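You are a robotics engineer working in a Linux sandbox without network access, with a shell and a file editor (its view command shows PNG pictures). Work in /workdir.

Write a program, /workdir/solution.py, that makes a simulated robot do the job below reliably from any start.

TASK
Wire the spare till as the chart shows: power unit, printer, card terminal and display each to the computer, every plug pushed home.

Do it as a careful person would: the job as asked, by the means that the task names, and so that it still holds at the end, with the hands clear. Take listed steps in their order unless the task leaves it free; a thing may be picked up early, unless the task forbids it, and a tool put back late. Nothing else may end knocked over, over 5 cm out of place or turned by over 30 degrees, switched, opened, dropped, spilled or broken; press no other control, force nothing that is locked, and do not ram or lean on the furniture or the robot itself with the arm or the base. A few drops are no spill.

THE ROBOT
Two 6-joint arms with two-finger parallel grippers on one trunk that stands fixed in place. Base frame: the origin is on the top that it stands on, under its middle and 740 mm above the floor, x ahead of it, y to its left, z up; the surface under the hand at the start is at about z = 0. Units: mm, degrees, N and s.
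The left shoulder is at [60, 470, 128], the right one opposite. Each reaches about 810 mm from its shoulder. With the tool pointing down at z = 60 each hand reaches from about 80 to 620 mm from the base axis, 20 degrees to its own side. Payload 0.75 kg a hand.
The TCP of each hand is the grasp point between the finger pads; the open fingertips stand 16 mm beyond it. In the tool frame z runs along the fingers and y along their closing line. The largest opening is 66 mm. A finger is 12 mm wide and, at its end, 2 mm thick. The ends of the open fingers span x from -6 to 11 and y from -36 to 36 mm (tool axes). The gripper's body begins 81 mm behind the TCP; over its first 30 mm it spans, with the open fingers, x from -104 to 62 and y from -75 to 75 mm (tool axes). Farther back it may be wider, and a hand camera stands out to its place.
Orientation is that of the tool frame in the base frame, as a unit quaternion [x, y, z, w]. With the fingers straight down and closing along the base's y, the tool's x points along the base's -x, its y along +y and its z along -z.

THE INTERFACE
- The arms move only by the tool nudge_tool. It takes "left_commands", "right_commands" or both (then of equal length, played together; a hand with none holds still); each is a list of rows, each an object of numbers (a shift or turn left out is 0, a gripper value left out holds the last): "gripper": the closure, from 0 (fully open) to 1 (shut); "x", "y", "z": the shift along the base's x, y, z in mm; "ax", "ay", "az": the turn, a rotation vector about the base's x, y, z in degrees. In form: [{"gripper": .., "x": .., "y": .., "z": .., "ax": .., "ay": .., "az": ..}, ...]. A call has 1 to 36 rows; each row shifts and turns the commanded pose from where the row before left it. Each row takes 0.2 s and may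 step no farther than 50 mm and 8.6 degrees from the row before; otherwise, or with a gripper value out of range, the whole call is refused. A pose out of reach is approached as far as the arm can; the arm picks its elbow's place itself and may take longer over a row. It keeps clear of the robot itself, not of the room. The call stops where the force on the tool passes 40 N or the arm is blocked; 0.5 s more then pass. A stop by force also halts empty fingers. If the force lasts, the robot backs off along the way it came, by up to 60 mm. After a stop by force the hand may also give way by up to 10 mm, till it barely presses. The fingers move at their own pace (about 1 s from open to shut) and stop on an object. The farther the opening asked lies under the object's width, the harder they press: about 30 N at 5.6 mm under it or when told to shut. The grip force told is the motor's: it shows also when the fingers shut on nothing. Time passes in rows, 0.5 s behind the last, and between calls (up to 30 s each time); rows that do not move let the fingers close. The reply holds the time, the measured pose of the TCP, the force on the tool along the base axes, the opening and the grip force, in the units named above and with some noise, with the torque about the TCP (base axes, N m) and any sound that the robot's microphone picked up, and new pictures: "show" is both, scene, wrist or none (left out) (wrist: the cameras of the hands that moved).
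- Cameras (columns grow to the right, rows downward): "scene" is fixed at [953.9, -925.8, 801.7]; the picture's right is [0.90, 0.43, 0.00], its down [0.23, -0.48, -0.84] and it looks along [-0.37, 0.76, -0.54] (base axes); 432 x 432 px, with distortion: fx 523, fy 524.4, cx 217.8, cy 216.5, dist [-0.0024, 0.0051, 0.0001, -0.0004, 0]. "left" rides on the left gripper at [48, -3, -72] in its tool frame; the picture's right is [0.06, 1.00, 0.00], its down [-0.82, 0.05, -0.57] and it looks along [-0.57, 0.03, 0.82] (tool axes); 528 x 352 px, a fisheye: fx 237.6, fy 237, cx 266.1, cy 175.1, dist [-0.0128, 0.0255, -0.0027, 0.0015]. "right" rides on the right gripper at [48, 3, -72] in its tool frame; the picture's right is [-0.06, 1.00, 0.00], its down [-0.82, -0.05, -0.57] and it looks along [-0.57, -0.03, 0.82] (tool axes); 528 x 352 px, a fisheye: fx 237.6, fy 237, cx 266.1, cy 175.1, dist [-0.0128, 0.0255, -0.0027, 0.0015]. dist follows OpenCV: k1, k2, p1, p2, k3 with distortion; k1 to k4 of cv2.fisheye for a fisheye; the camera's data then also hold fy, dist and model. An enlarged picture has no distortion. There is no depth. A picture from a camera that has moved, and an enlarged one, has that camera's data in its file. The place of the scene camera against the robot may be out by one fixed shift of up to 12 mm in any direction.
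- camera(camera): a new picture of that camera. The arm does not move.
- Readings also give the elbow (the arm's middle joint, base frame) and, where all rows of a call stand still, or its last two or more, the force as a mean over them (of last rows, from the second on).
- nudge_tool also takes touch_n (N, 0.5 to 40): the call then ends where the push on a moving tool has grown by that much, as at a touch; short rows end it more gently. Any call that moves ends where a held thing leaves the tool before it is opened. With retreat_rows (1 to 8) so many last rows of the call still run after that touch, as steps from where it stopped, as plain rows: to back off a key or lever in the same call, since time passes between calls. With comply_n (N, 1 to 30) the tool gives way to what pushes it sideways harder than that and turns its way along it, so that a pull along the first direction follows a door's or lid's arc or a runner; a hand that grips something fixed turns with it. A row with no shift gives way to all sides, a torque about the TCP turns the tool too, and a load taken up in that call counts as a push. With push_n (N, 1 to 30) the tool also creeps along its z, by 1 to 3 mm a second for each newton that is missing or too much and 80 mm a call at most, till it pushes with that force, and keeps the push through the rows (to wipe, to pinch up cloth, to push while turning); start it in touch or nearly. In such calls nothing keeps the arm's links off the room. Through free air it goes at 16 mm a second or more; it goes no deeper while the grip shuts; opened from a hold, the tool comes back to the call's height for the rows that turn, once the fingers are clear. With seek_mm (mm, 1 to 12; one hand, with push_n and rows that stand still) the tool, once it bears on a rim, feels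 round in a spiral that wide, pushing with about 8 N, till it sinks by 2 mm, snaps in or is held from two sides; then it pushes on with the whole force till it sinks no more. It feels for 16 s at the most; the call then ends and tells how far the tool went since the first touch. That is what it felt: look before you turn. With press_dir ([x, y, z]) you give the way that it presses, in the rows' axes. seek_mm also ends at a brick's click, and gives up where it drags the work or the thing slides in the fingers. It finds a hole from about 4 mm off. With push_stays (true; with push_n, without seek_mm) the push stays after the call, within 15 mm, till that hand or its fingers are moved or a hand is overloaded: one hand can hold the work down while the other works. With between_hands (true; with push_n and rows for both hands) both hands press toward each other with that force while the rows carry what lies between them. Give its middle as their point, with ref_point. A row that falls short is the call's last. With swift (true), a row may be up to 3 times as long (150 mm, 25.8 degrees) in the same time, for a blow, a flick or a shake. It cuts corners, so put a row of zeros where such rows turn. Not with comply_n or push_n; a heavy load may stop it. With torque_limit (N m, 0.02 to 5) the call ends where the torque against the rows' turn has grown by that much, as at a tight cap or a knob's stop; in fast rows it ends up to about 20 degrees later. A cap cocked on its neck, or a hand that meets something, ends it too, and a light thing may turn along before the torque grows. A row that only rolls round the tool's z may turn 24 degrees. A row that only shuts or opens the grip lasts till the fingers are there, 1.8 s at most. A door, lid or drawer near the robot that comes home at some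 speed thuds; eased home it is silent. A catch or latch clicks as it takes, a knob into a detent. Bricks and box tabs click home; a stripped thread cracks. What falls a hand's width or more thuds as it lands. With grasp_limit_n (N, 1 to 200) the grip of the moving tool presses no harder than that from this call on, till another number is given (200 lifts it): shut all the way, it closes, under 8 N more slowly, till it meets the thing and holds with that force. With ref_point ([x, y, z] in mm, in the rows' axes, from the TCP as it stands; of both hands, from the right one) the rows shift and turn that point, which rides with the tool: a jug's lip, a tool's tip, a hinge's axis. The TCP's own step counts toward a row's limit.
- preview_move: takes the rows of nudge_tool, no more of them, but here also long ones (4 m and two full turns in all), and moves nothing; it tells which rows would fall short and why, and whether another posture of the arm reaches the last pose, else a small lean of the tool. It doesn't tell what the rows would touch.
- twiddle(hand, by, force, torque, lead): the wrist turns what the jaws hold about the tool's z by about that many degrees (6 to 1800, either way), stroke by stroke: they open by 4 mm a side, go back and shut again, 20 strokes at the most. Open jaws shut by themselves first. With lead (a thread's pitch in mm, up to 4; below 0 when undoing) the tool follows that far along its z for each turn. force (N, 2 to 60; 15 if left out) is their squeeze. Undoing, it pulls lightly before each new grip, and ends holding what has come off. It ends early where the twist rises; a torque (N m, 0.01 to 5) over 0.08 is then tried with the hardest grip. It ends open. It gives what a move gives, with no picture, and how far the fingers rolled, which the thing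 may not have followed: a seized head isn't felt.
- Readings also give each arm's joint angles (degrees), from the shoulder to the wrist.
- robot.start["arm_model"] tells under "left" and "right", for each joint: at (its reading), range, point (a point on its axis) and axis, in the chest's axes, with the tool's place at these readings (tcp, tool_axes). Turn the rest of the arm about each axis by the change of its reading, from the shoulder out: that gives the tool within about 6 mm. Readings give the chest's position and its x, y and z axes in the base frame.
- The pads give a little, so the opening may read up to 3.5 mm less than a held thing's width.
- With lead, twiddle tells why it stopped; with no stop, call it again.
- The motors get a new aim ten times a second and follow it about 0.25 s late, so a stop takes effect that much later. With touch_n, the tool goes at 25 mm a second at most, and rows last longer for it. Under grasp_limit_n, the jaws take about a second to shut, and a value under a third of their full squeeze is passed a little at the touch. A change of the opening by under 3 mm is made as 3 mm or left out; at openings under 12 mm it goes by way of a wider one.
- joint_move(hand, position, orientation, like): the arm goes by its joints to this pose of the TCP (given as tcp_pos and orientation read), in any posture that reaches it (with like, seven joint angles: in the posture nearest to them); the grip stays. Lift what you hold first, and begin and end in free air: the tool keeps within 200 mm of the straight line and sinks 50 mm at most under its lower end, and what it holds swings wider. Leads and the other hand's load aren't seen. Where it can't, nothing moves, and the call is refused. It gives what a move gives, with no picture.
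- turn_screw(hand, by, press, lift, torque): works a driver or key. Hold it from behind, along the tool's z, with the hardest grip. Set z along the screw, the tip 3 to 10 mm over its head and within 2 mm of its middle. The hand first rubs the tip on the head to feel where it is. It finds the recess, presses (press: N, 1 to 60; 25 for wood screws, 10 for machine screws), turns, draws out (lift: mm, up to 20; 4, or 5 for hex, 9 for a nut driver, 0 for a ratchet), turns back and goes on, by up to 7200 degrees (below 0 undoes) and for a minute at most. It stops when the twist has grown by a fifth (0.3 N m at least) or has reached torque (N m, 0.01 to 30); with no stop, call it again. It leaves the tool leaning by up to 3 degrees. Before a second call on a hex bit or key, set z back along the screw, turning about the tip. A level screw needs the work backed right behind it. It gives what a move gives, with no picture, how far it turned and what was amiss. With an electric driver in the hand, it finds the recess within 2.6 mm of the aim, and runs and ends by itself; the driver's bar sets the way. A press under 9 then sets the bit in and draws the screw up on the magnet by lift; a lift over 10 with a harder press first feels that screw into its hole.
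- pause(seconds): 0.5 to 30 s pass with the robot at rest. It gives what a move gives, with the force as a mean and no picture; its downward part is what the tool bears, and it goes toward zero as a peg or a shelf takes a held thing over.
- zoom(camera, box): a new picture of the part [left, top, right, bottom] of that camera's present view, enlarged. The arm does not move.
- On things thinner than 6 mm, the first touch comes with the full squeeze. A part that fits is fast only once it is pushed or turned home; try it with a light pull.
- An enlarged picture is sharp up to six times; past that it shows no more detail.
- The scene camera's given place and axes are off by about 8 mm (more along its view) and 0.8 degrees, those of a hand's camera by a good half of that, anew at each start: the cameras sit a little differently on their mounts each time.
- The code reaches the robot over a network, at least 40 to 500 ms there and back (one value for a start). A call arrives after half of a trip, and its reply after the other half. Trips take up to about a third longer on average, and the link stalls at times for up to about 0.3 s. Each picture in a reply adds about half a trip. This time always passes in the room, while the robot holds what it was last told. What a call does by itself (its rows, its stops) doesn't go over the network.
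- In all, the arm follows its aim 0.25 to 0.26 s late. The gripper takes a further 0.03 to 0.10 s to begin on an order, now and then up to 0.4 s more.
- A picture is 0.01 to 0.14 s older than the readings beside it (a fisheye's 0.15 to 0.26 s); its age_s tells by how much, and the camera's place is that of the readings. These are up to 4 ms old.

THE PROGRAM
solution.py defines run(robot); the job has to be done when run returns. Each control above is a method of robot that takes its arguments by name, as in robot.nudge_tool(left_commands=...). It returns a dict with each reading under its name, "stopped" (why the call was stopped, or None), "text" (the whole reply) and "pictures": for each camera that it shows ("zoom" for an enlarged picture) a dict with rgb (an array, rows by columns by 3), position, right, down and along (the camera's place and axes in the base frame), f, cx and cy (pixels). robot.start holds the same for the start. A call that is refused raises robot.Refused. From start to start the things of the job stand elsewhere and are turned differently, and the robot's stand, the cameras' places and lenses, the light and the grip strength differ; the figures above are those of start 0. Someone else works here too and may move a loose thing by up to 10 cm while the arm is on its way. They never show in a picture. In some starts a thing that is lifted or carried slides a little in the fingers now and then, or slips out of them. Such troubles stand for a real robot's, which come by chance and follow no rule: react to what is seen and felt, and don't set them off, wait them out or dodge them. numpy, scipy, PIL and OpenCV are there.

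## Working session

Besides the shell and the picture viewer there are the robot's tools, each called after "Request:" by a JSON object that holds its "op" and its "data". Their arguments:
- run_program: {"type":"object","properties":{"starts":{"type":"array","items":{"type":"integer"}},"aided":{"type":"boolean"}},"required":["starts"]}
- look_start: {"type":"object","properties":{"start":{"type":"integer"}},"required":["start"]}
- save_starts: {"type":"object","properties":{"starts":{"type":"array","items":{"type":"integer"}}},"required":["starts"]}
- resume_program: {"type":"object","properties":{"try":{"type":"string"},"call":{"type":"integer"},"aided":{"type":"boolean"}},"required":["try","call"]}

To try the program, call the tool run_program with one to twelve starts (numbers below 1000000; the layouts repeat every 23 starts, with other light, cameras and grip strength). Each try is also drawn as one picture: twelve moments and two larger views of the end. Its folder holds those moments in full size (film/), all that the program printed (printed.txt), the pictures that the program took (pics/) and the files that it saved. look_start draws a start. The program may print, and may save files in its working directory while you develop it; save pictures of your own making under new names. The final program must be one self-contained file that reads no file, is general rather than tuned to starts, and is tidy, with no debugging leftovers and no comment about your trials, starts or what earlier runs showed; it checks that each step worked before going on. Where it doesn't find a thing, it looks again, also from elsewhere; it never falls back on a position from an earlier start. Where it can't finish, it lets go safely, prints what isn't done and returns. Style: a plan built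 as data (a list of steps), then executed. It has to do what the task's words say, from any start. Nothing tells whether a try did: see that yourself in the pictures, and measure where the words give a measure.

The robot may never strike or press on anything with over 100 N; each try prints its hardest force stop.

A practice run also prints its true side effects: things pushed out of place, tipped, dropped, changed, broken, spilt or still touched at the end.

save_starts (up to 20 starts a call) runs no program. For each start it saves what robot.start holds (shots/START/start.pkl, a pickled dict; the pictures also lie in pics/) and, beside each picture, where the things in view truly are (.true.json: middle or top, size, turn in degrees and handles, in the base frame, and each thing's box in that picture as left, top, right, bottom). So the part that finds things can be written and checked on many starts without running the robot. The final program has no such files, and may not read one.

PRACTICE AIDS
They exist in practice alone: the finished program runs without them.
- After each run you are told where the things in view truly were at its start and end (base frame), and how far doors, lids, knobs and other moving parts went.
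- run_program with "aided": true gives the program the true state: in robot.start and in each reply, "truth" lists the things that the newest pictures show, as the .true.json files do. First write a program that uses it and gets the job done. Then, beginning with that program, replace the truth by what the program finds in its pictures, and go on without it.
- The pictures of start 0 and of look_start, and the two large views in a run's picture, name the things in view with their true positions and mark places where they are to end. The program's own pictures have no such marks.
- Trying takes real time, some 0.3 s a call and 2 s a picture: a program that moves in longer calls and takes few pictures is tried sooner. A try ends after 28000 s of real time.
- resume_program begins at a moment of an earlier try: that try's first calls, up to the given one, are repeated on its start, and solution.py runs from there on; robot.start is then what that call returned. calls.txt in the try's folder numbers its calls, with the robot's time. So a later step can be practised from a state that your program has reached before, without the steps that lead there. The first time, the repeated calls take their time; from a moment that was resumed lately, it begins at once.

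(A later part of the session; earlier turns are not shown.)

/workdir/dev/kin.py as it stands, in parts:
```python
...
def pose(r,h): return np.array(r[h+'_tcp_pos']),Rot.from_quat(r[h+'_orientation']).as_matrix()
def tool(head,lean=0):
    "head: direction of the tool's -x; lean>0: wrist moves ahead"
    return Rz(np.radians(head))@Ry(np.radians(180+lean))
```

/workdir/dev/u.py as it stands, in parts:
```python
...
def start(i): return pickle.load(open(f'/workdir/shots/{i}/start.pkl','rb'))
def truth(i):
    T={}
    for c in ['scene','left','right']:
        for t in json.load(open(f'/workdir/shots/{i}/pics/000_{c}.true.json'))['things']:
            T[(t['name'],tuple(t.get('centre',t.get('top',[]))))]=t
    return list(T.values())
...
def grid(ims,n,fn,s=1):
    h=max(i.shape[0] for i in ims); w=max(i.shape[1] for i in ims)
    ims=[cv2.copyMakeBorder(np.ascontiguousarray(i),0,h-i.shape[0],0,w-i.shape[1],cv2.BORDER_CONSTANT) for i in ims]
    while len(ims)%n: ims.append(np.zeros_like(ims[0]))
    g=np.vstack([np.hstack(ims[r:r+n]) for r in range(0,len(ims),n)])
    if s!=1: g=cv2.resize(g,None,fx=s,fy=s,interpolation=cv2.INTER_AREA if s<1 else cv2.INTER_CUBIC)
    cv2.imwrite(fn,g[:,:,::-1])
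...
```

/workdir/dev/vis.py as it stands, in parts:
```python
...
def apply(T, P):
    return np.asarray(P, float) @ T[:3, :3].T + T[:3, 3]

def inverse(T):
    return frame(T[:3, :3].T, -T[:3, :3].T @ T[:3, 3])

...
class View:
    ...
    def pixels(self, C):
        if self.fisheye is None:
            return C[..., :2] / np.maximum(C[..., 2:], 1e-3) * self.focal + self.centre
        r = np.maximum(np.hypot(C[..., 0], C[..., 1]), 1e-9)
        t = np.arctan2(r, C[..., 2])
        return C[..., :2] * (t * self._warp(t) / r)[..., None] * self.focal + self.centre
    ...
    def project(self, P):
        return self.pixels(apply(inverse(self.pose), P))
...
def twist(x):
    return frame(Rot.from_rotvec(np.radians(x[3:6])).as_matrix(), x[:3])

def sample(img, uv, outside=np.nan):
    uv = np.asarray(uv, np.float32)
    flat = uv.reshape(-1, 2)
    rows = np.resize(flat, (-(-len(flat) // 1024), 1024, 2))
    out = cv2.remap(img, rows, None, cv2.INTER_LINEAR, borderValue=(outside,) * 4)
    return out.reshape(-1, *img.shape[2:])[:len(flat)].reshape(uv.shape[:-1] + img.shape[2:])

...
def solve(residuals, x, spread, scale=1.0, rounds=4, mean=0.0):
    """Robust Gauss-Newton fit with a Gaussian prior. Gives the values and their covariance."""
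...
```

View /workdir/v/a.png

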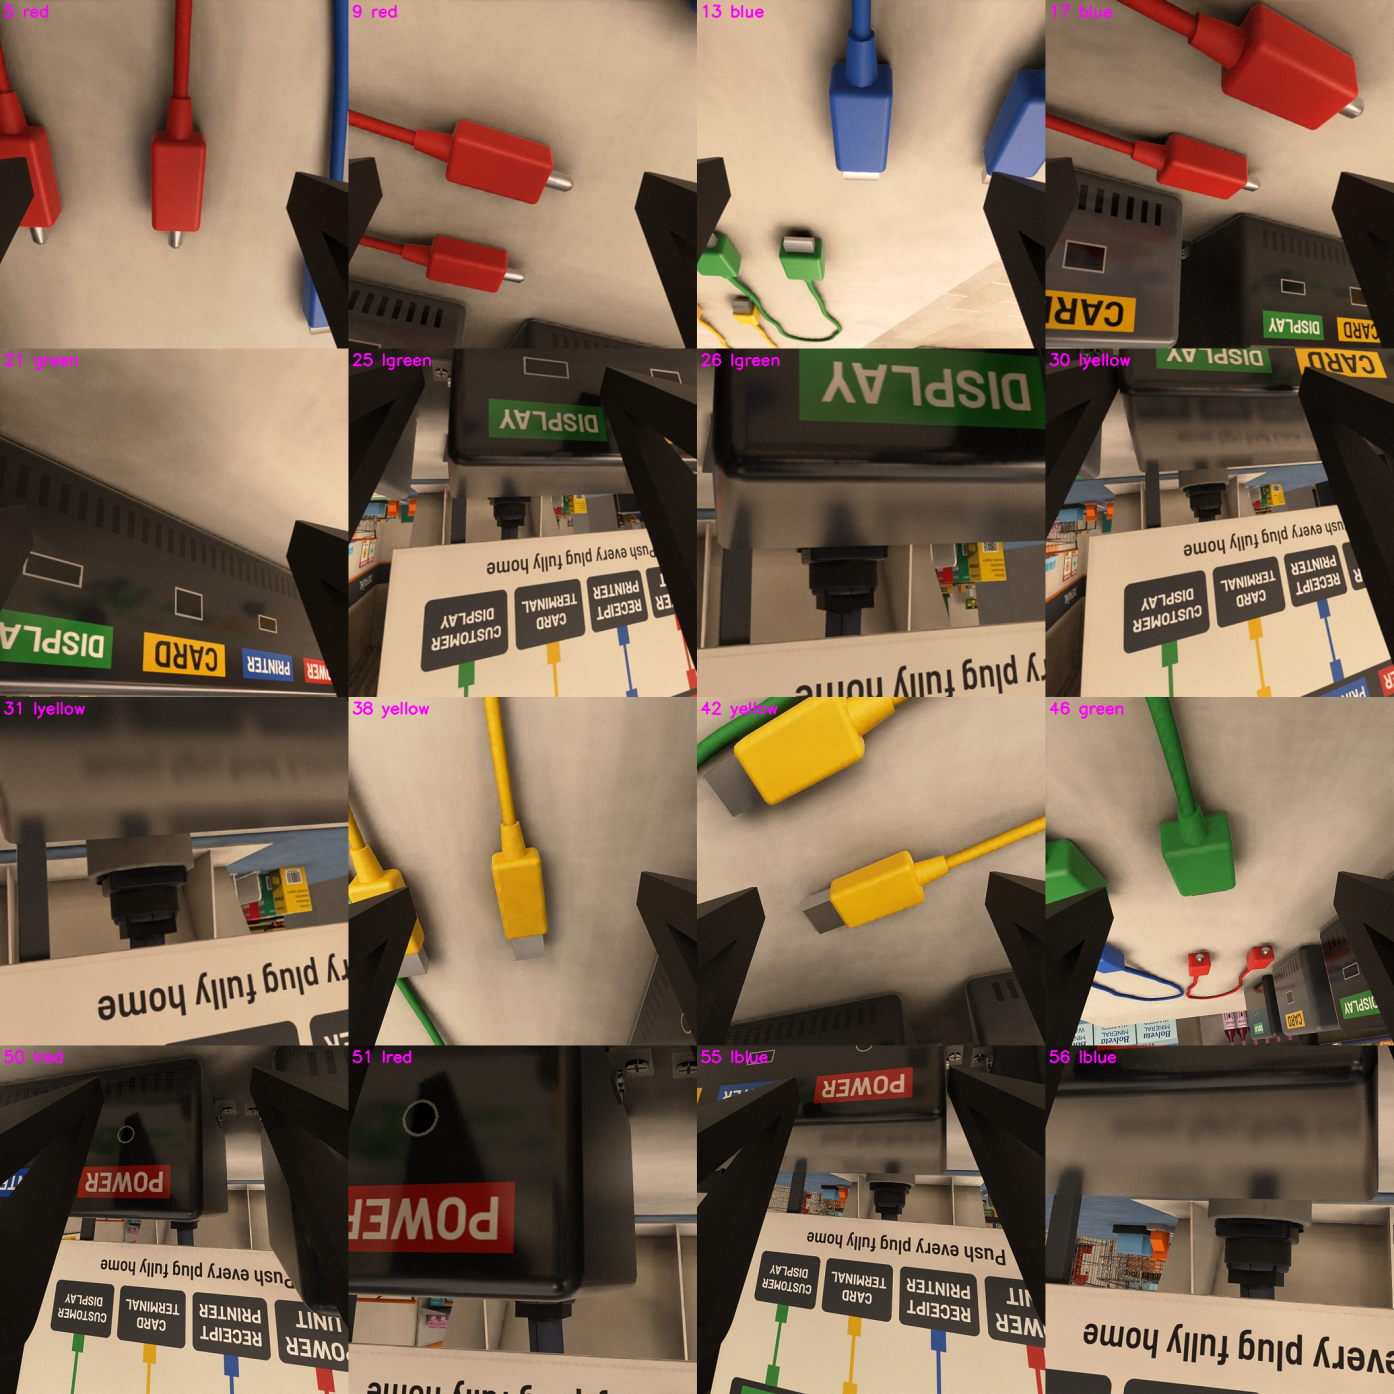

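View /workdir/v/b.png

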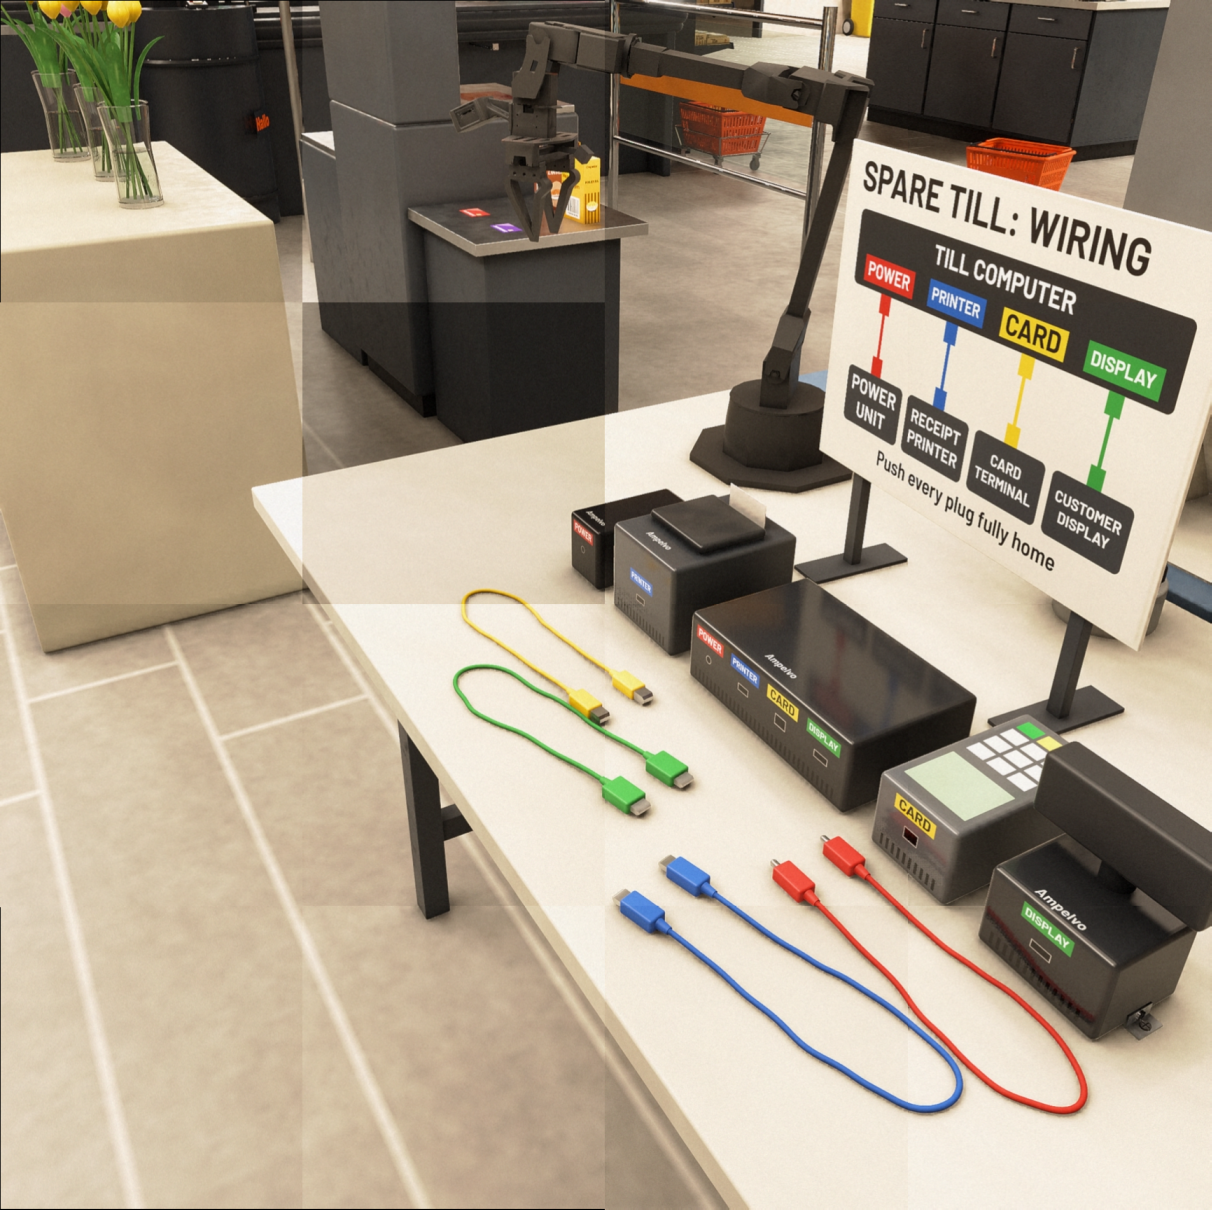

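```bash
cd /workdir/dev; cat > dims.py <<'E'
from u import *; from vis import *; from kin import *
L=pickle.load(open('../runs/011_start0/log.pkl','rb'))
ims=[cv2.convertScaleAbs(L[i][2]['pictures']['zoom']['rgb'],alpha=1.6) for i in (21,17,25,51)]
grid(ims,2,'../v/a.png',1.4)
for t in truth(0): print(t['name'],t.get('centre'),t.get('size'),t.get('yaw'))
E
python dims.py
```

```text
red lead [473.0, 280.0, 3.0] None None
red plug [504.0, 152.0, 6.0] [16.0, 12.0, 50.0] -177.0
red plug [456.0, 149.0, 6.0] [16.0, 12.0, 50.0] -177.0
blue lead [555.0, 243.0, 3.0] None None
blue plug [614.0, 124.0, 6.0] [16.0, 12.0, 49.0] -164.0
blue plug [567.0, 111.0, 6.0] [16.0, 12.0, 49.0] -164.0
yellow lead [526.0, -241.0, 3.0] None None
yellow plug [531.0, -108.0, 6.0] [16.0, 12.0, 53.0] 8.0
yellow plug [484.0, -114.0, 6.0] [16.0, 12.0, 53.0] 8.0
green lead [575.0, -120.0, 3.0] None None
green plug [563.0, 11.0, 6.0] [21.0, 12.0, 49.0] 13.0
green plug [517.0, 0.0, 6.0] [21.0, 12.0, 49.0] 13.0
wiring chart [169.0, -50.0, 210.0] [430.0, 120.0, 420.0] 86.0
```

View /workdir/v/a.png

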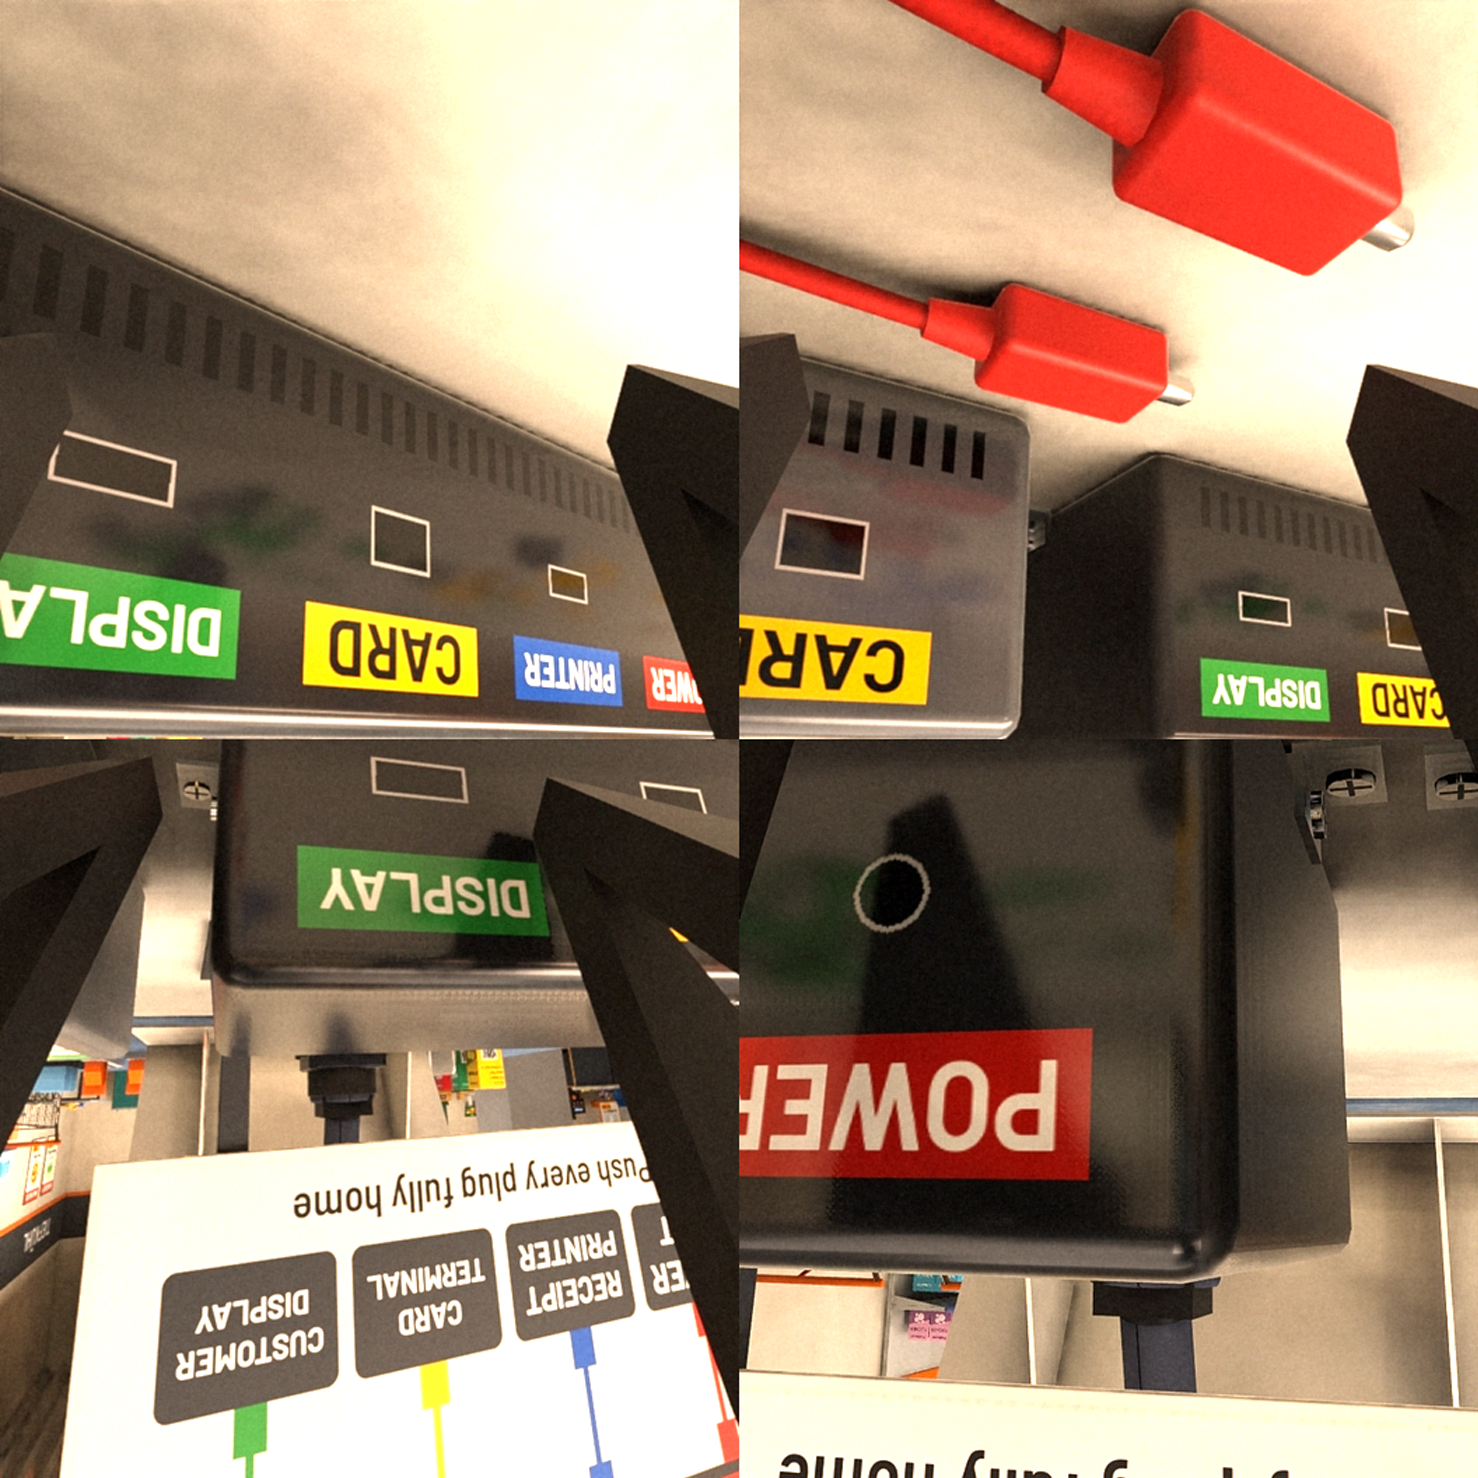

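```bash
cd /workdir/dev; cat > dims.py <<'E'
from u import *; from vis import *; from kin import *
from scipy.optimize import least_squares
L=pickle.load(open('../runs/011_start0/log.pkl','rb'))
v=View(L[21][2]['pictures']['zoom'],np.ones(3,np.float32))
# base frame: face x=424, y of sockets green 78, yellow 26, blue -26, red -78 ; image right = -y
pts=[('l',78,-1,-1,240,590),('l',78,-1,1,236,679),('l',26,1,-1,305,601),('l',26,-1,-1,476,629),('l',26,-1,1,478,697),('l',26,1,1,303,684),
('l',-26,1,-1,514,635),('l',-26,-1,-1,620,652),('l',-26,-1,1,623,707),('l',-26,1,1,516,699),('l',-78,1,-1,644,656),('l',-78,1,1,648,709),
('g',78,-1,-1,175.5,461),('g',78,-1,1,171,505),('g',78,1,1,49,474),('y',26,1,-1,373,507),('y',26,-1,-1,428.5,524),('y',26,-1,1,429.5,576),('y',26,1,1,372.5,562),
('b',-26,1,-1,549,566),('b',-26,-1,-1,585,576),('b',-26,-1,1,586.5,603),('b',-26,1,1,550,594)]
def res(x):
    T=inverse(v.pose@twist(x[:6])); D={'l':x[6:8],'g':x[9:11],'y':x[11:13],'b':x[13:15]}
    P=[[424,y+a*D[k][0],32+b*D[k][1]+(x[8] if k=='l' else 0)] for k,y,a,b,_,_ in pts]
    return (v.pixels(apply(T,P))-((np.array([p[4:] for p in pts])+.5)/1.4-.5)).ravel()
s=least_squares(res,np.r_[np.zeros(6),20,6.5,20,7,3,6,4,6,2.5]); print(s.x,np.abs(s.fun).mean())
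v.pose=v.pose@twist(s.x[:6])
yy,zz=np.meshgrid(np.arange(105,-105,-1/7),np.arange(75,-5,-1/7))
im=sample(v.img*1.6,v.project(np.stack([yy*0+424,-yy,zz],-1)),0).clip(0,255).astype(np.uint8)
out=[im]
for i,pp in ((51,[(-20,-6.5,1093,1028),(-20,6.5,1087,1180),(0,-20,892,893)]),(25,[(20,-6.5,297,845),(20,6.5,298,927),(-20,6.5,551,936),(0,-20,420,780)])):
    pass
grid(out,1,'../v/a.png')
E
python dims.py
```

```text
[ 2.72  0.25 18.05 -0.67 -0.01  2.35 20.18  6.35 19.7   8.12  3.12  6.95  4.92  7.13  3.14] 0.2897356135775819
```

View /workdir/v/a.png

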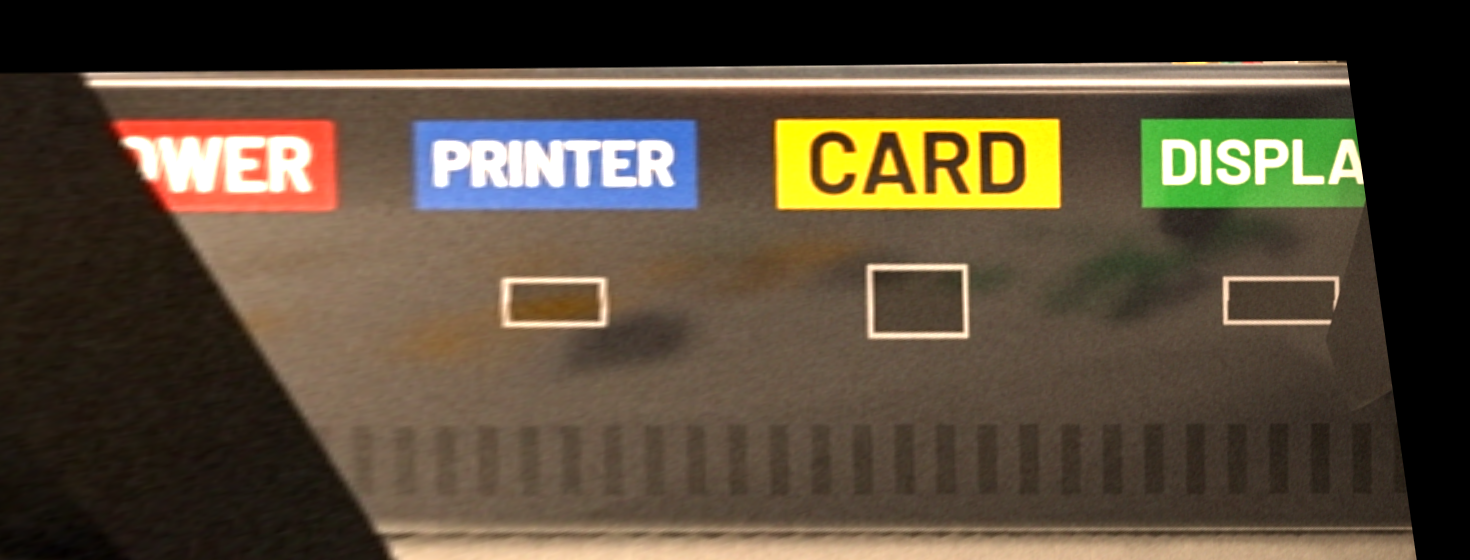

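```bash
cd /workdir/dev; cat > fr.py <<'E'
from u import *; from kin import *
D=[]
for s in range(23,35):
    L=pickle.load(open(f'../runs/009_start{s}/log.pkl','rb')); prev={h:qof(L[0][2],h) for h in SH}
    for n,k,r in L:
        for h,q in k.get('q',{}).items():
            qr=ik(h,*pose(r,h))
            if qr is None: continue
            D.append(np.r_[s,h=='left',np.degrees(q),np.degrees(qr-q),np.degrees(q-prev[h])]); prev[h]=qr
D=np.array(D); np.save('fr.npy',D)
q=np.radians(D[:,2:8]); e=D[:,8:14]; d=D[:,14:20]
a=np.sin(q[:,1]+BEND); b=np.sin(q[:,1]+q[:,2]); c=np.array([(Rz(-x[0])@fk('left',x)[1])[0,2] for x in q])
for j in range(6):
    m=np.abs(d[:,j])>3; sg=np.sign(d[:,j])
    A=np.stack([a*0+1,a,b,c,sg,sg*a,sg*b,sg*c],1)[m]
    x=np.linalg.lstsq(A,e[m,j],rcond=None)[0]; print(j,m.sum(),x,np.std(e[m,j]-A@x))
    for s_ in (1,-1):
        print('   ',s_,np.array([np.mean(e[m&(sg==s_)&(D[:,0]==s)&(D[:,1]==h),j]) for s in range(23,30) for h in (0,1)]),'sd',np.mean([np.std(e[m&(sg==s_)&(D[:,0]==s)&(D[:,1]==h),j]) for s in range(23,30) for h in (0,1)]).round(2))
E
python fr.py; sed -n 1,5p ../runs/011_start0/calls.txt; python -c "
import pickle
L=pickle.load(open('../runs/011_start0/log.pkl','rb'))
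print(L[3][2]['text']); print(L[3][2].keys()); print(L[5][2].keys(), L[5][2]['text'])"
```

```text
0 148 [ 76.62  -0.48 -76.68  -1.65 -79.98   0.04  80.26   2.88] 1.3165433058584972
    1 [-0.03  0.41 -0.24 -0.1  -0.38  0.35 -0.4   0.55 -0.26  0.64 -0.53  0.37 -0.53  0.42] sd 0.26
    -1 [-0.18  0.26 -0.49  0.54 -0.28  0.12  0.04  0.17  0.21  0.11  0.15  0.28 -0.35  0.17] sd 0.2
1 303 [-7.02  1.85  7.79 -0.05 -4.05 -0.59  3.77  0.83] 0.9402359447892236
    1 [2.06 1.46 1.01 0.19 0.69 1.81 1.29 1.26 0.01 1.49 1.76 2.18 0.75 1.39] sd 0.58
    -1 [2.5  2.36 1.97 1.88 1.52 2.57 2.04 2.42 1.48 1.86 2.17 2.69 1.4  2.03] sd 0.9
2 321 [ 10.84  -2.45 -11.64  -1.09  -2.61   0.36   2.23   0.76] 1.43480375473417
    1 [-2.73 -2.64 -1.7  -1.47 -1.34 -2.82 -1.47 -3.27 -0.59 -2.1  -1.87 -3.19 -1.8  -2.32] sd 0.83
    -1 [-4.37 -3.52 -1.46  0.3  -1.53 -3.28 -1.37 -3.04  0.18 -2.63 -1.86 -4.18 -1.68 -2.37] sd 1.19
3 235 [ 10.39   1.39 -11.48   0.36   6.43   1.41  -7.73  -0.06] 0.8918495547922008
    1 [-0.12 -0.13 -0.49 -1.12  0.33  0.05  0.07  0.01  0.68 -0.42  0.47 -0.26  0.46 -0.27] sd 0.34
    -1 [ 0.19 -0.23  0.16 -0.69  0.93  0.09  0.86  0.32  1.11  0.03  0.64  0.33  0.85  0.65] sd 0.36
4 263 [-7.9   3.1   8.51  1.02 -6.59  0.57  6.09 -1.6 ] 1.263904974441703
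    1 [3.89 3.43 2.09 1.3  2.22 3.78 1.34 3.63 0.49 2.87 1.67 4.15 2.91 2.85] sd 0.65
    -1 [3.45 3.23 2.55 1.57 2.51 3.65 2.03 3.63 0.78 2.9  2.22 3.59 2.76 3.13] sd 0.86
5 297 [  6.54  -5.07  -2.72  -5.69 -11.94   4.65   8.18   5.07] 8.706761628630469
    1 [-0.23  0.1  -0.63  0.16 -0.33 -0.05 -0.31  0.   -0.41 -0.14 -0.08 -0.29 -1.03 -0.32] sd 0.47
    -1 [ 0.15  0.37  0.07  0.59 -0.    0.29  0.17  0.27 -0.23  0.56  0.29  0.37 -0.17  0.49] sd 0.36
1 5.2 s nudge_tool
2 8.7 s nudge_tool
3 10.5 s nudge_tool
4 12.8 s nudge_tool
5 12.9 s zoom
clock: 10.5
left_tcp_pos: [501.0, 160.0, 76.0]
left_orientation: [0.687, 0.726, -0.011, -0.006]
left_ft_force: [-0.6, 0.7, 1.5]
left_mean force: [-0.09, -0.24, 1.92]
left_ft_torque: [0.03, 0.1, -0.03]
left_grip_width: 66.0
left_finger_force: 0.0
left_joint angles: [34.7, 41.8, 0.0, 55.1, 1.0, 84.0, -52.2]
left_elbow: [261.1, 330.9, 311.9]
right_tcp_pos: [274.7, -684.0, 273.2]
right_orientation: [0.383, 0.924, 0.002, 0.013]
right_ft_force: [3.5, -3.7, 3.1]
right_mean force: [3.87, -3.73, 3.34]
right_ft_torque: [0.13, 0.12, 0.0]
right_grip_width: 66.0
right_finger_force: 0.0
right_joint angles: [-45.5, -11.0, 0.0, 93.5, 0.9, 96.2, -0.4]
right_elbow: [61.0, -471.0, 433.9]
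left joints allow a turn about the tool's z of: [120.0, -220.0]
chest position: [-0.0, -0.1, 128.1]
chest axes: [[1.0, 0.0, 0.0], [0.0, 1.0, 0.0], [0.0, 0.0, 1.0]]
dict_keys(['stopped', 'text', 'clock', 'left_tcp_pos', 'left_orientation', 'left_ft_force', 'left_mean force', 'left_ft_torque', 'left_grip_width', 'left_finger_force', 'left_joint angles', 'left_elbow', 'right_tcp_pos', 'right_orientation', 'right_ft_force', 'right_mean force', 'right_ft_torque', 'right_grip_width', 'right_finger_force', 'right_joint angles', 'right_elbow', "left joints allow a turn about the tool's z of", 'chest position', 'chest axes', 'truth', 'pictures'])
dict_keys(['stopped', 'text', '2.14 times; it has an f, cx and cy of its own', 'truth', 'pictures']) 2.14 times; it has an f, cx and cy of its own
```

```bash
cd /workdir/dev; cat > fr2.py <<'E'
from u import *; from kin import *
for s in (23,26):
    L=pickle.load(open(f'../runs/009_start{s}/log.pkl','rb'))
    for n,k,r in L:
        for h,q in k.get('q',{}).items():
            if h!='left': continue
            p,R=pose(r,h); pc,Rc=fk(h,q)
            print(np.degrees(q).round(),np.degrees(qof(r,h)-q).round(1),(p-pc).round(1),np.degrees(Rot.from_matrix(R@Rc.T).as_rotvec()).round(1),r['stopped'],[l for l in r['text'].split('\n') if 'reach' in l])
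E
python fr2.py | cut -c1-260; cat ../runs/011_start0/printed.txt | head -12 | cut -c1-200
```

```text
[ 45. -12.  95.   0.  95.   0.] [ 0.6  0.9 -1.2 -0.8  1.   0.4] [1.3 1.7 1.9] [-1.  -0.2  0.2] None []
[-22.  -5.  90.   0.  95. 126.] [ 0.2  0.8 -1.5 -0.1  2.8 -0.1] [-3.   2.3  3.5] [0.6 2.  0.5] None []
[-22.  30.  68. -11.  81. 126.] [ 0.2  0.8 -1.6  0.3  3.4 -0.4] [-4.   4.2  1.1] [1.1 2.4 0.1] None []
[-23.  51.  33.  -5.  98. 115.] [ 0.4  2.2 -4.6 -0.6  3.9 -0.1] [-1.1  1.8  2.7] [0.1 1.6 0. ] None []
[-24.  21.  78.   5.  70. 169.] [-0.2  2.1 -1.9  0.7  2.9 -0.7] [-0.8  1.7 -8.8] [1.8 2.6 0.7] None []
[-29.  46.  38.  14.  95. 118.] [ 0.3  2.1 -4.3 -0.6  4.1  1. ] [-1.6  2.1  1.1] [0.4 2.1 0.4] None []
[-29.  40.  52.   4.  96. 101.] [ 0.4  2.9 -2.8 -0.5  3.2  0.4] [ -1.1   2.3 -11.6] [1.1 3.3 0.3] None []
[-30.  45.  37.  17.  95. 144.] [ 0.2  2.9 -5.5  0.1  4.8  0.9] [-1.2  2.8  0.6] [1.1 2.  0.9] None []
[-32.  44.  39.   1.  97. 108.] [ 0.3  3.9 -5.4 -0.4  4.5  0.2] [ 0.9  1.1 -8.7] [1.  2.7 0.1] None []
[-32.  49.  36.  -1.  85. 103.] [ 0.3  2.7 -5.4 -0.4  5.2  0.1] [-2.   3.4  0.4] [1.  2.3 0.1] None []
[-36.  41.  50.   8.  81. 147.] [ 0.1  3.5 -3.8 -0.1  4.   0.3] [ -0.8   2.1 -14.9] [2.1 3.1 0.4] None []
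[-39.  35.  60.   3.  72. 122.] [ 0.3  2.8 -2.5 -0.2  3.3  0.6] [ -0.4   3.1 -14. ] [ 2.1  2.8 -0.1] None []
[-22.  30.  68. -11.  81. 126.] [ 0.   2.4 -2.3  0.1  2.9 -0.5] [-1.1  0.4 -9. ] [1.1 2.9 0.1] None []
[-22.  -5.  90.   0.  95. 126.] [ 0.   2.2 -2.6 -0.2  2.9 -0.1] [ 2.8 -1.6  0.7] [0.6 2.3 0.2] None []
[ 45. -12.  95.   0.  95.   0.] [ 0.6  0.7 -1.2 -0.9  1.   0.8] [1.2 1.3 2.6] [-1.  -0.3 -0.2] None []
[ 45. -12.  95.   0.  95.   0.] [ 0.7  1.  -1.9 -1.1  1.6  0.8] [1.5 1.5 4.5] [-1.2 -0.3 -0.1] None []
[-31.  -5.  90.   0.  95. 113.] [ 0.5  1.  -1.8 -0.3  3.1  0. ] [-2.   2.5  4.4] [0.8 2.1 0.3] None []
[-31.  41.  51.  -0.  77. 113.] [ 0.2  1.4 -3.1 -0.1  4.5  0.1] [-3.6  3.7  1.2] [1.3 2.4 0.1] None []
[-31.  34.  65.  -5.  66. 164.] [-0.2  2.4 -2.5  1.2  3.5 -1. ] [ -1.6   2.6 -11.1] [2.6 2.5 0.4] None []
[-32.  47.  42.  -7.  82. 158.] [-0.1  1.5 -3.1  1.3  3.8 -0.5] [-1.6  4.2  0.5] [2.1 1.2 0. ] None []
[-32.  44.  45.  -4.  83. 153.] [-0.   3.6 -4.3  0.7  3.9 -0. ] [ -0.1   2.3 -13.7] [ 2.3  2.5 -0.2] None []
[-32.  40.  46.  -5.  88.  98.] [ 0.1  3.5 -4.2 -0.3  3.8  0.4] [ -0.5  -0.4 -12.2] [ 1.4  2.8 -0.6] None []
[-34.  46.  40.   3.  88. 129.] [ 0.1  2.6 -5.2  0.1  5.1  0. ] [-2.2  2.7  1.5] [1.4 2.2 0.3] None []
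[-34.  47.  40.  -0.  80. 110.] [ 0.2  2.1 -4.8 -0.3  4.9  0.3] [-1.3  2.5  3.8] [ 0.9  1.9 -0.1] None []
[-34.  41.  47.   5.  81. 122.] [ 0.3  3.2 -3.8 -0.4  3.9  0.3] [ -0.6   2.5 -12.6] [1.5 3.  0.2] None []
[-34.  44.  39.  -1.  90.  94.] [ 0.3  2.2 -4.5 -0.3  4.4  0.2] [-1.3  3.   1.4] [ 0.9  2.  -0. ] None []
[-38.  35.  55.   3.  76. 150.] [-0.1  3.  -3.4  0.5  3.9  0. ] [ -0.4   1.4 -12.2] [2.5 2.5 0.2] None []
[-31.  41.  51.  -0.  77. 113.] [ 0.1  1.4 -3.2 -0.   4.1  0.6] [-2.6  2.1  1.7] [ 1.2  2.  -0.6] None []
[-31.  -5.  90.   0.  95. 113.] [ 0.2  1.9 -2.6 -0.4  2.8  0.4] [ 1.7 -2.   2.6] [ 0.8  2.1 -0.3] None []
[ 45. -12.  95.   0.  95.   0.] [ 0.8  0.9 -1.7 -1.1  1.4  1. ] [1.4 1.9 4.6] [-1.1 -0.5 -0.4] None []
1 t5.2 [ 274.7 -684.   273.2] err [ 2.09 -1.39  2.34] dq [-0.5  1.  -1.5  0.9  1.2 -0.4] F [4.1, -4.0, 3.9] g 66.0 0.1 
2 t8.7 [476.5 152.4 160.9] err [-3.5  0.4  0.9] dq [ 0.23  0.52 -1.09 -1.    1.87 -0.07] F [-8.8, 6.0, -2.2] g 66.0 0.1 
3 t10.5 [501. 160.  76.] err [-3.  0.  4.] dq [ 0.22  0.06 -0.91 -1.    1.75  0.12] F [-0.6, 0.7, 1.5] g 66.0 0.0 
4 t12.8 [501.1 160.1  42.2] err [-2.9  0.1  5.2] dq [ 0.22 -0.18 -0.7  -1.    1.78  0.22] F [0.3, -0.9, 2.0] g 66.0 0.0 
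6 t14.0 [498.4 161.7  57.8] err [ -5.6   1.7 -14.2] dq [ 0.22  1.56 -0.21 -1.    1.25  0.22] F [0.5, 0.5, -3.5] g 66.0 0.1 
7 t17.3 [512.2 152.8  74.5] err [-1.8  0.8 -0.5] dq [-0.02  3.   -5.53 -0.04  4.74 -0.74] F [-11.1, 6.6, -2.1] g 66.0 0.0 
8 t19.5 [511.9 152.6  42.3] err [-2.1  0.6  2.3] dq [-0.02  1.97 -3.98 -0.01  4.06 -0.62] F [0.7, -0.7, 1.8] g 66.0 0.1 
10 t20.8 [510.7 154.1  68. ] err [-3.3  2.1 -7. ] dq [-0.02  2.9  -3.93 -0.04  3.94 -0.34] F [-6.8, 3.3, -2.1] g 66.0 0.1 
11 t24.5 [562.8 119.5  56.7] err [ -4.2   1.5 -18.3] dq [ 0.26  2.07 -0.67 -0.9   1.67  0.66] F [11.1, -6.1, -0.8] g 66.0 0.0 
12 t26.7 [565.7 117.9  41.9] err [-1.3 -0.1  1.9] dq [ 0.26  0.44 -1.2  -0.81  1.93  0.33] F [0.2, 0.7, 2.5] g 66.0 0.0 
14 t28.1 [561.5 119.3  54.3] err [ -5.5   1.3 -20.7] dq [ 0.26  2.07 -0.17 -1.2   1.37  0.56] F [1.6, -1.1, -3.7] g 66.0 0.1 
15 t31.5 [491.3 169.5  75.7] err [-1.41  1.22  0.7 ] dq [ 0.02  3.16 -5.99 -0.96  4.17 -2.57] F [-9.6, 4.3, -0.4] g 66.0 0.1 
```

```bash
cd /workdir/dev; cat > fr3.py <<'E'
from u import *; from kin import *
from scipy.optimize import least_squares
D=[]
for s in range(23,35):
    L=pickle.load(open(f'../runs/009_start{s}/log.pkl','rb'))
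    for h in SH:
      p0,R0=pose(L[0][2],h); off=R0.T@tool(0); prev=qof(L[0][2],h); S=[]
      for n,k,r in L:
        if h in k.get('q',{}):
            q=k['q'][h]; p,R=pose(r,h); pc,Rc=fk(h,q); qr=qof(r,h); J=jac(h,qr); 
            tau=J[:3].T@np.array(r.get(h+'_mean force',r[h+'_ft_force']))/1000+J[3:].T@np.array(r[h+'_ft_torque'])
            if abs(q[5])<2.9 and r['stopped'] is None: S.append((pc,Rc@off,qr,tau,np.degrees(qr-prev)))
            else: break
            prev=qr
      D.append((s,h,S))
def feats(qr,tau):
    a=np.sin(qr[1]+BEND); b=np.sin(qr[1]+qr[2]); c=(Rz(-qr[0])@fk('left',qr)[1])[0,2]
    return a,b,c
E=[];T=[];F=[];DD=[];ID=[]
offs=np.zeros((len(D),3))
for it in range(30):
    E=[];T=[];F=[];DD=[];ID=[];JJ=[]
    for i,(s,h,S) in enumerate(D):
        for pc,Rc,qr,tau,d in S:
            qc=ik(h,pc+offs[i],Rc)
            if qc is None or qc[2]<.6: continue
            E.append(np.degrees(qr-qc)); T.append(tau); F.append(feats(qr,tau)); DD.append(d); ID.append(i); JJ.append(jac(h,qr)[:3])
    E,T,F,DD,ID,JJ=map(np.array,(E,T,F,DD,ID,JJ)); res=E*0; X=[]
    for j in range(6):
        A=np.c_[T[:,j],F*np.array([[0,0,0],[1,1,1],[0,1,1],[0,0,0],[0,0,1],[0,0,0]][j])]
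        x=np.linalg.lstsq(A,E[:,j],rcond=None)[0]; res[:,j]=E[:,j]-A@x; X.append(x)
    for i in range(len(D)):
        if (ID==i).any(): offs[i]+=np.mean(np.einsum('nij,nj->ni',JJ[ID==i],np.radians(res[ID==i])),0)
for j in range(6):
    print(j,X[j],'kp',57.3/X[j][0],'res',res[:,j].std().round(3))
    for sg in (1,-1):
        m=DD[:,j]*sg>3
        print('    ',sg,'tau',np.percentile(T[m,j],[10,50,90]),'err',np.percentile(E[m,j],[10,50,90]),'within start sd',np.nanmean([np.std(E[m&(ID==i),j]) for i in range(len(D)) if (m&(ID==i)).sum()>2]).round(2))
print(offs[:8])
E
python fr3.py
```

```text
0 [0.17 0.   0.   0.  ] kp 343.5743996441851 res 13.617
     1 tau [-0.46 -0.02  0.43] err [-33.64  -5.21   2.65] within start sd 10.74
     -1 tau [-0.52 -0.01  0.13] err [ 0.2   4.88 38.29] within start sd 10.98
1 [  0.13  25.48  16.81 -11.69] kp 439.6831995613906 res 7.122
     1 tau [0.27 0.95 1.56] err [29.78 36.1  40.62] within start sd 3.45
     -1 tau [-0.7  -0.14  0.08] err [ 3.52 32.31 38.06] within start sd 13.69
2 [ -2.84   0.   -42.97  22.93] kp -20.172813999258985 res 18.097
     1 tau [-3.05 -2.16 -1.62] err [-53.15 -42.81   2.6 ] within start sd 20.28
     -1 tau [1.18 2.39 2.89] err [-63.17 -54.2  -27.94] within start sd 13.33
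3 [2.68 0.   0.   0.  ] kp 21.406387602818327 res 1.406
     1 tau [-0.2  -0.06  0.05] err [-1.9  -0.33  0.61] within start sd 0.93
     -1 tau [-0.04  0.09  0.18] err [-0.76  0.23  1.71] within start sd 0.68
4 [  1.37   0.     0.   -25.04] kp 41.8964500125176 res 10.606
     1 tau [-2.47  1.69  2.42] err [-3.88 19.3  25.79] within start sd 8.9
     -1 tau [-2.57 -1.53  1.87] err [ 1.47 14.6  21.58] within start sd 6.84
5 [-11.39   0.     0.     0.  ] kp -5.029131922359679 res 14.027
     1 tau [-0.04 -0.01  0.01] err [-12.98   1.57  10.36] within start sd 12.69
     -1 tau [-0.02  0.01  0.04] err [-10.77   1.    11.07] within start sd 13.78
[[-165.75   33.09  -35.54]
 [-157.09  -47.27   24.87]
 [-152.93   62.64   31.68]
 [-183.5   -28.44  -16.95]
 [-147.02   62.13   38.92]
 [-181.04  -31.41  -13.39]
 [-149.08   74.03   33.33]
 [-178.95  -15.3    -6.78]]
```

```bash
cd /workdir/dev; python - <<'E'
src=open('fr3.py').read().split('E=[];T=[]')[0]
exec(src)
rows=[];rhs=[];meta=[]
n=len(D); NP=6+3+2+1+6*n
for i,(s,h,S) in enumerate(D):
    for pc,Rc,qr,tau,d in S:
        if qr[2]<.65: continue
        p,R=fk(h,qr); J=jac(h,qr)*np.r_[[np.pi/180]*3,[1]*3][:,None]; a,b,c=feats(qr,tau)
        B=np.zeros((6,12)); B[:,:6]=np.diag(tau); B[1,6:9]=a,b,c; B[2,9:11]=b,c; B[4,11]=c
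        A=np.zeros((6,NP)); A[:,:12]=J@B; A[:3,12+6*i:15+6*i]=np.eye(3); A[3:,15+6*i:18+6*i]=R
        W=np.r_[1,1,1,4,4,4]; rows.append(A*W[:,None]); rhs.append(np.r_[p-pc,np.degrees(Rot.from_matrix(R@Rc.T).as_rotvec())]*W); meta.append((i,tau,d,qr))
A=np.vstack(rows); b=np.concatenate(rhs); x=np.linalg.solve(A.T@A+np.diag(np.r_[np.ones(12)*1e-3,np.ones(6*n)*.05]),A.T@b)
print('kp',57.3/x[:6],'grav',x[6:12]); print((b-A@x).reshape(-1,6).std(0)); print(x[12:].reshape(-1,6)[:6])
ID,T,DD,Q=[np.array([m[k] for m in meta]) for k in range(4)]
for j in range(6):
    for sg in (1,-1):
        m=DD[:,j]*sg>3
        print(j,sg,'tau',np.percentile(T[m,j],[10,50,90]))
E
```

```text
kp [-392.3  -376.37 -241.19 -441.03  194.84   10.22] grav [ 1.09  0.43  1.8   0.51 -2.72  2.26]
[ 1.76  3.98  2.88  3.77  4.76 31.17]
[[-0.89  2.56  8.48  0.19  0.07  0.19]
 [ 1.39 -0.45  7.51 -0.29 -0.2  -0.26]
 [ 0.59  0.6   6.16  0.07  0.01 -0.14]
 [-0.09 -2.98  6.05 -0.21 -0.17 -0.23]
 [ 1.    1.27  7.69  0.35  0.1   0.43]
 [-0.61 -0.87  7.87  0.05 -0.29  0.02]]
0 1 tau [-0.45 -0.03  0.41]
0 -1 tau [-0.52 -0.01  0.13]
1 1 tau [0.26 0.76 1.35]
1 -1 tau [-0.63 -0.12  0.08]
2 1 tau [-3.04 -2.07 -1.59]
2 -1 tau [1.37 2.24 2.87]
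3 1 tau [-0.21 -0.07  0.05]
3 -1 tau [-0.04  0.09  0.18]
4 1 tau [-2.43  1.09  2.3 ]
4 -1 tau [-2.56 -1.18  1.8 ]
5 1 tau [-0.04 -0.01  0.01]
5 -1 tau [-0.02  0.01  0.04]
```

```bash
cd /workdir/dev; python - <<'E'
from u import *
for i in range(23):
    T=truth(i); s=''
    for c in ('red','blue','yellow','green'):
        P=sorted([t for t in T if t['name']==c+' plug'],key=lambda t:t['centre'][0])
        s+=c[0]+' '+' '.join('%d,%d'%tuple(t['centre'][:2]) for t in P)+' h%d | '%((P[0]['yaw']+270)%360-180)
    ch=[t for t in T if 'chart' in t['name']]
    print(i,s,[(t['centre'][:2],t['yaw']) for t in ch], np.round(start(i)['pictures']['scene']['position']).astype(int))
E
```

```text
0 r 456,149 504,152 h-87 | b 567,111 614,124 h-74 | y 484,-114 531,-108 h98 | g 517,0 563,11 h103 |  [([169.0, -50.0], 86.0)] [ 954 -926  802]
1 r 475,82 515,109 h-57 | b 572,-1 617,-18 h-112 | y 483,-219 526,-197 h110 | g 579,-215 626,-220 h85 |  [([150.0, 80.0], 92.0)] [ 893 -633  754]
2 r 478,34 523,16 h-111 | b 584,84 639,128 h-70 | y 474,-88 515,-111 h60 | g 562,-184 610,-189 h84 |  [([142.0, -141.0], 89.0)] [954 356 817]
3 r 468,-105 511,-83 h-63 | b 578,33 626,34 h-89 | y 452,-205 499,-207 h90 | g 578,-198 619,-219 h71 |  [([173.0, -184.0], 77.0)] [1086  339  842]
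4 r 474,100 519,116 h-70 | b 578,-28 623,-11 h-69 | y 493,-184 535,-208 h61 | g 588,-177 636,-176 h92 |  [([127.0, -69.0], 92.0)] [ 843 -642  684]
5 r 464,109 512,111 h-88 | b 571,36 619,35 h-90 | y 459,-174 502,-194 h65 | g 514,-55 559,-39 h109 |  [([176.0, -150.0], 84.0)] [1054  719  966]
6 r 430,97 478,93 h-95 | b 410,-2 452,21 h-62 | y 408,-142 454,-131 h104 | g 402,-221 470,-242 h90 |  [([140.0, -137.0], 96.0)] [1072 -597 1053]
7 r 470,47 517,38 h-101 | b 579,125 625,111 h-107 | y 483,-168 531,-175 h82 | g 574,-58 620,-71 h74 |  [([174.0, -137.0], 97.0)] [ 880  532 1160]
8 r 479,113 518,92 h-126 | b 582,74 629,61 h-106 | y 495,-194 541,-181 h106 | g 537,-58 583,-71 h74 |  [([135.0, -19.0], 88.0)] [1011  465  609]
9 r 91,-107 139,-107 h90 | b 5,-104 53,-104 h90 | y 105,108 150,89 h-113 | g -31,113 17,117 h-85 |  [([472.0, 43.0], -88.0)] [-283 -532  844]
10 r 499,-58 547,-52 h-84 | b 582,110 630,116 h-82 | y 440,-205 487,-193 h105 | g 579,-218 623,-199 h113 |  [([168.0, -125.0], 88.0)] [739 608 587]
11 r 488,-14 536,-18 h-94 | b 587,62 634,52 h-102 | y 489,-188 535,-201 h74 | g 593,-154 641,-152 h92 |  [([149.0, 76.0], 95.0)] [897 559 813]
12 r 486,50 532,62 h-75 | b 579,49 627,49 h-91 | y 494,-186 541,-199 h74 | g 497,-53 543,-38 h107 |  [([154.0, 30.0], 82.0)] [1239  456  991]
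13 r 487,-59 526,-32 h-56 | b 553,71 595,48 h-118 | y 468,-155 516,-146 h104 | g 573,-250 621,-235 h78 |  [([150.0, -180.0], 96.0)] [868 334 863]
14 r 470,100 513,122 h-63 | b 559,154 606,165 h-77 | y 494,-14 533,-41 h55 | g 559,-118 607,-114 h95 |  [([148.0, -89.0], 87.0)] [ 902 -416  847]
15 r 476,-6 523,-2 h-85 | b 588,15 636,13 h-92 | y 461,-209 503,-233 h60 | g 475,-104 519,-85 h113 |  [([168.0, -184.0], 89.0)] [ 888 -549  821]
16 r 430,44 474,25 h-113 | b 499,176 547,171 h-96 | y 411,-88 459,-87 h90 | g 514,-49 562,-49 h90 |  [([139.0, 6.0], 92.0)] [1009 -503 1104]
17 r 487,16 533,29 h-74 | b 587,81 629,58 h-119 | y 477,-188 526,-181 h100 | g 583,-137 622,-165 h57 |  [([184.0, 61.0], 75.0)] [ 677 -461  951]
18 r 501,-33 552,-36 h-75 | b 554,34 596,58 h-61 | y 456,-145 501,-161 h70 | g 592,-129 640,-130 h89 |  [([146.0, -140.0], 94.0)] [1025 -903  961]
19 r 483,-129 531,-128 h-89 | b 596,-154 644,-156 h-93 | y 479,-238 525,-250 h75 | g 563,-325 611,-319 h97 |  [([191.0, -36.0], 95.0)] [ 886 -705  765]
20 r 463,5 508,20 h-72 | b 470,-100 518,-108 h-99 | y 463,-215 507,-236 h65 | g 575,-193 621,-180 h106 |  [([83.0, -176.0], 39.0)] [1620 -222  574]
21 r 478,218 522,198 h-114 | b 586,60 631,44 h-110 | y 456,-27 503,-31 h85 | g 594,-62 642,-62 h90 |  [([213.0, 13.0], 94.0)] [1195 1528 1470]
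22 r 461,-9 509,-1 h-81 | b 569,26 617,28 h-87 | y 476,-188 520,-208 h65 | g 566,-110 614,-113 h87 |  [([158.0, -108.0], 98.0)] [1020 -646 1173]
```

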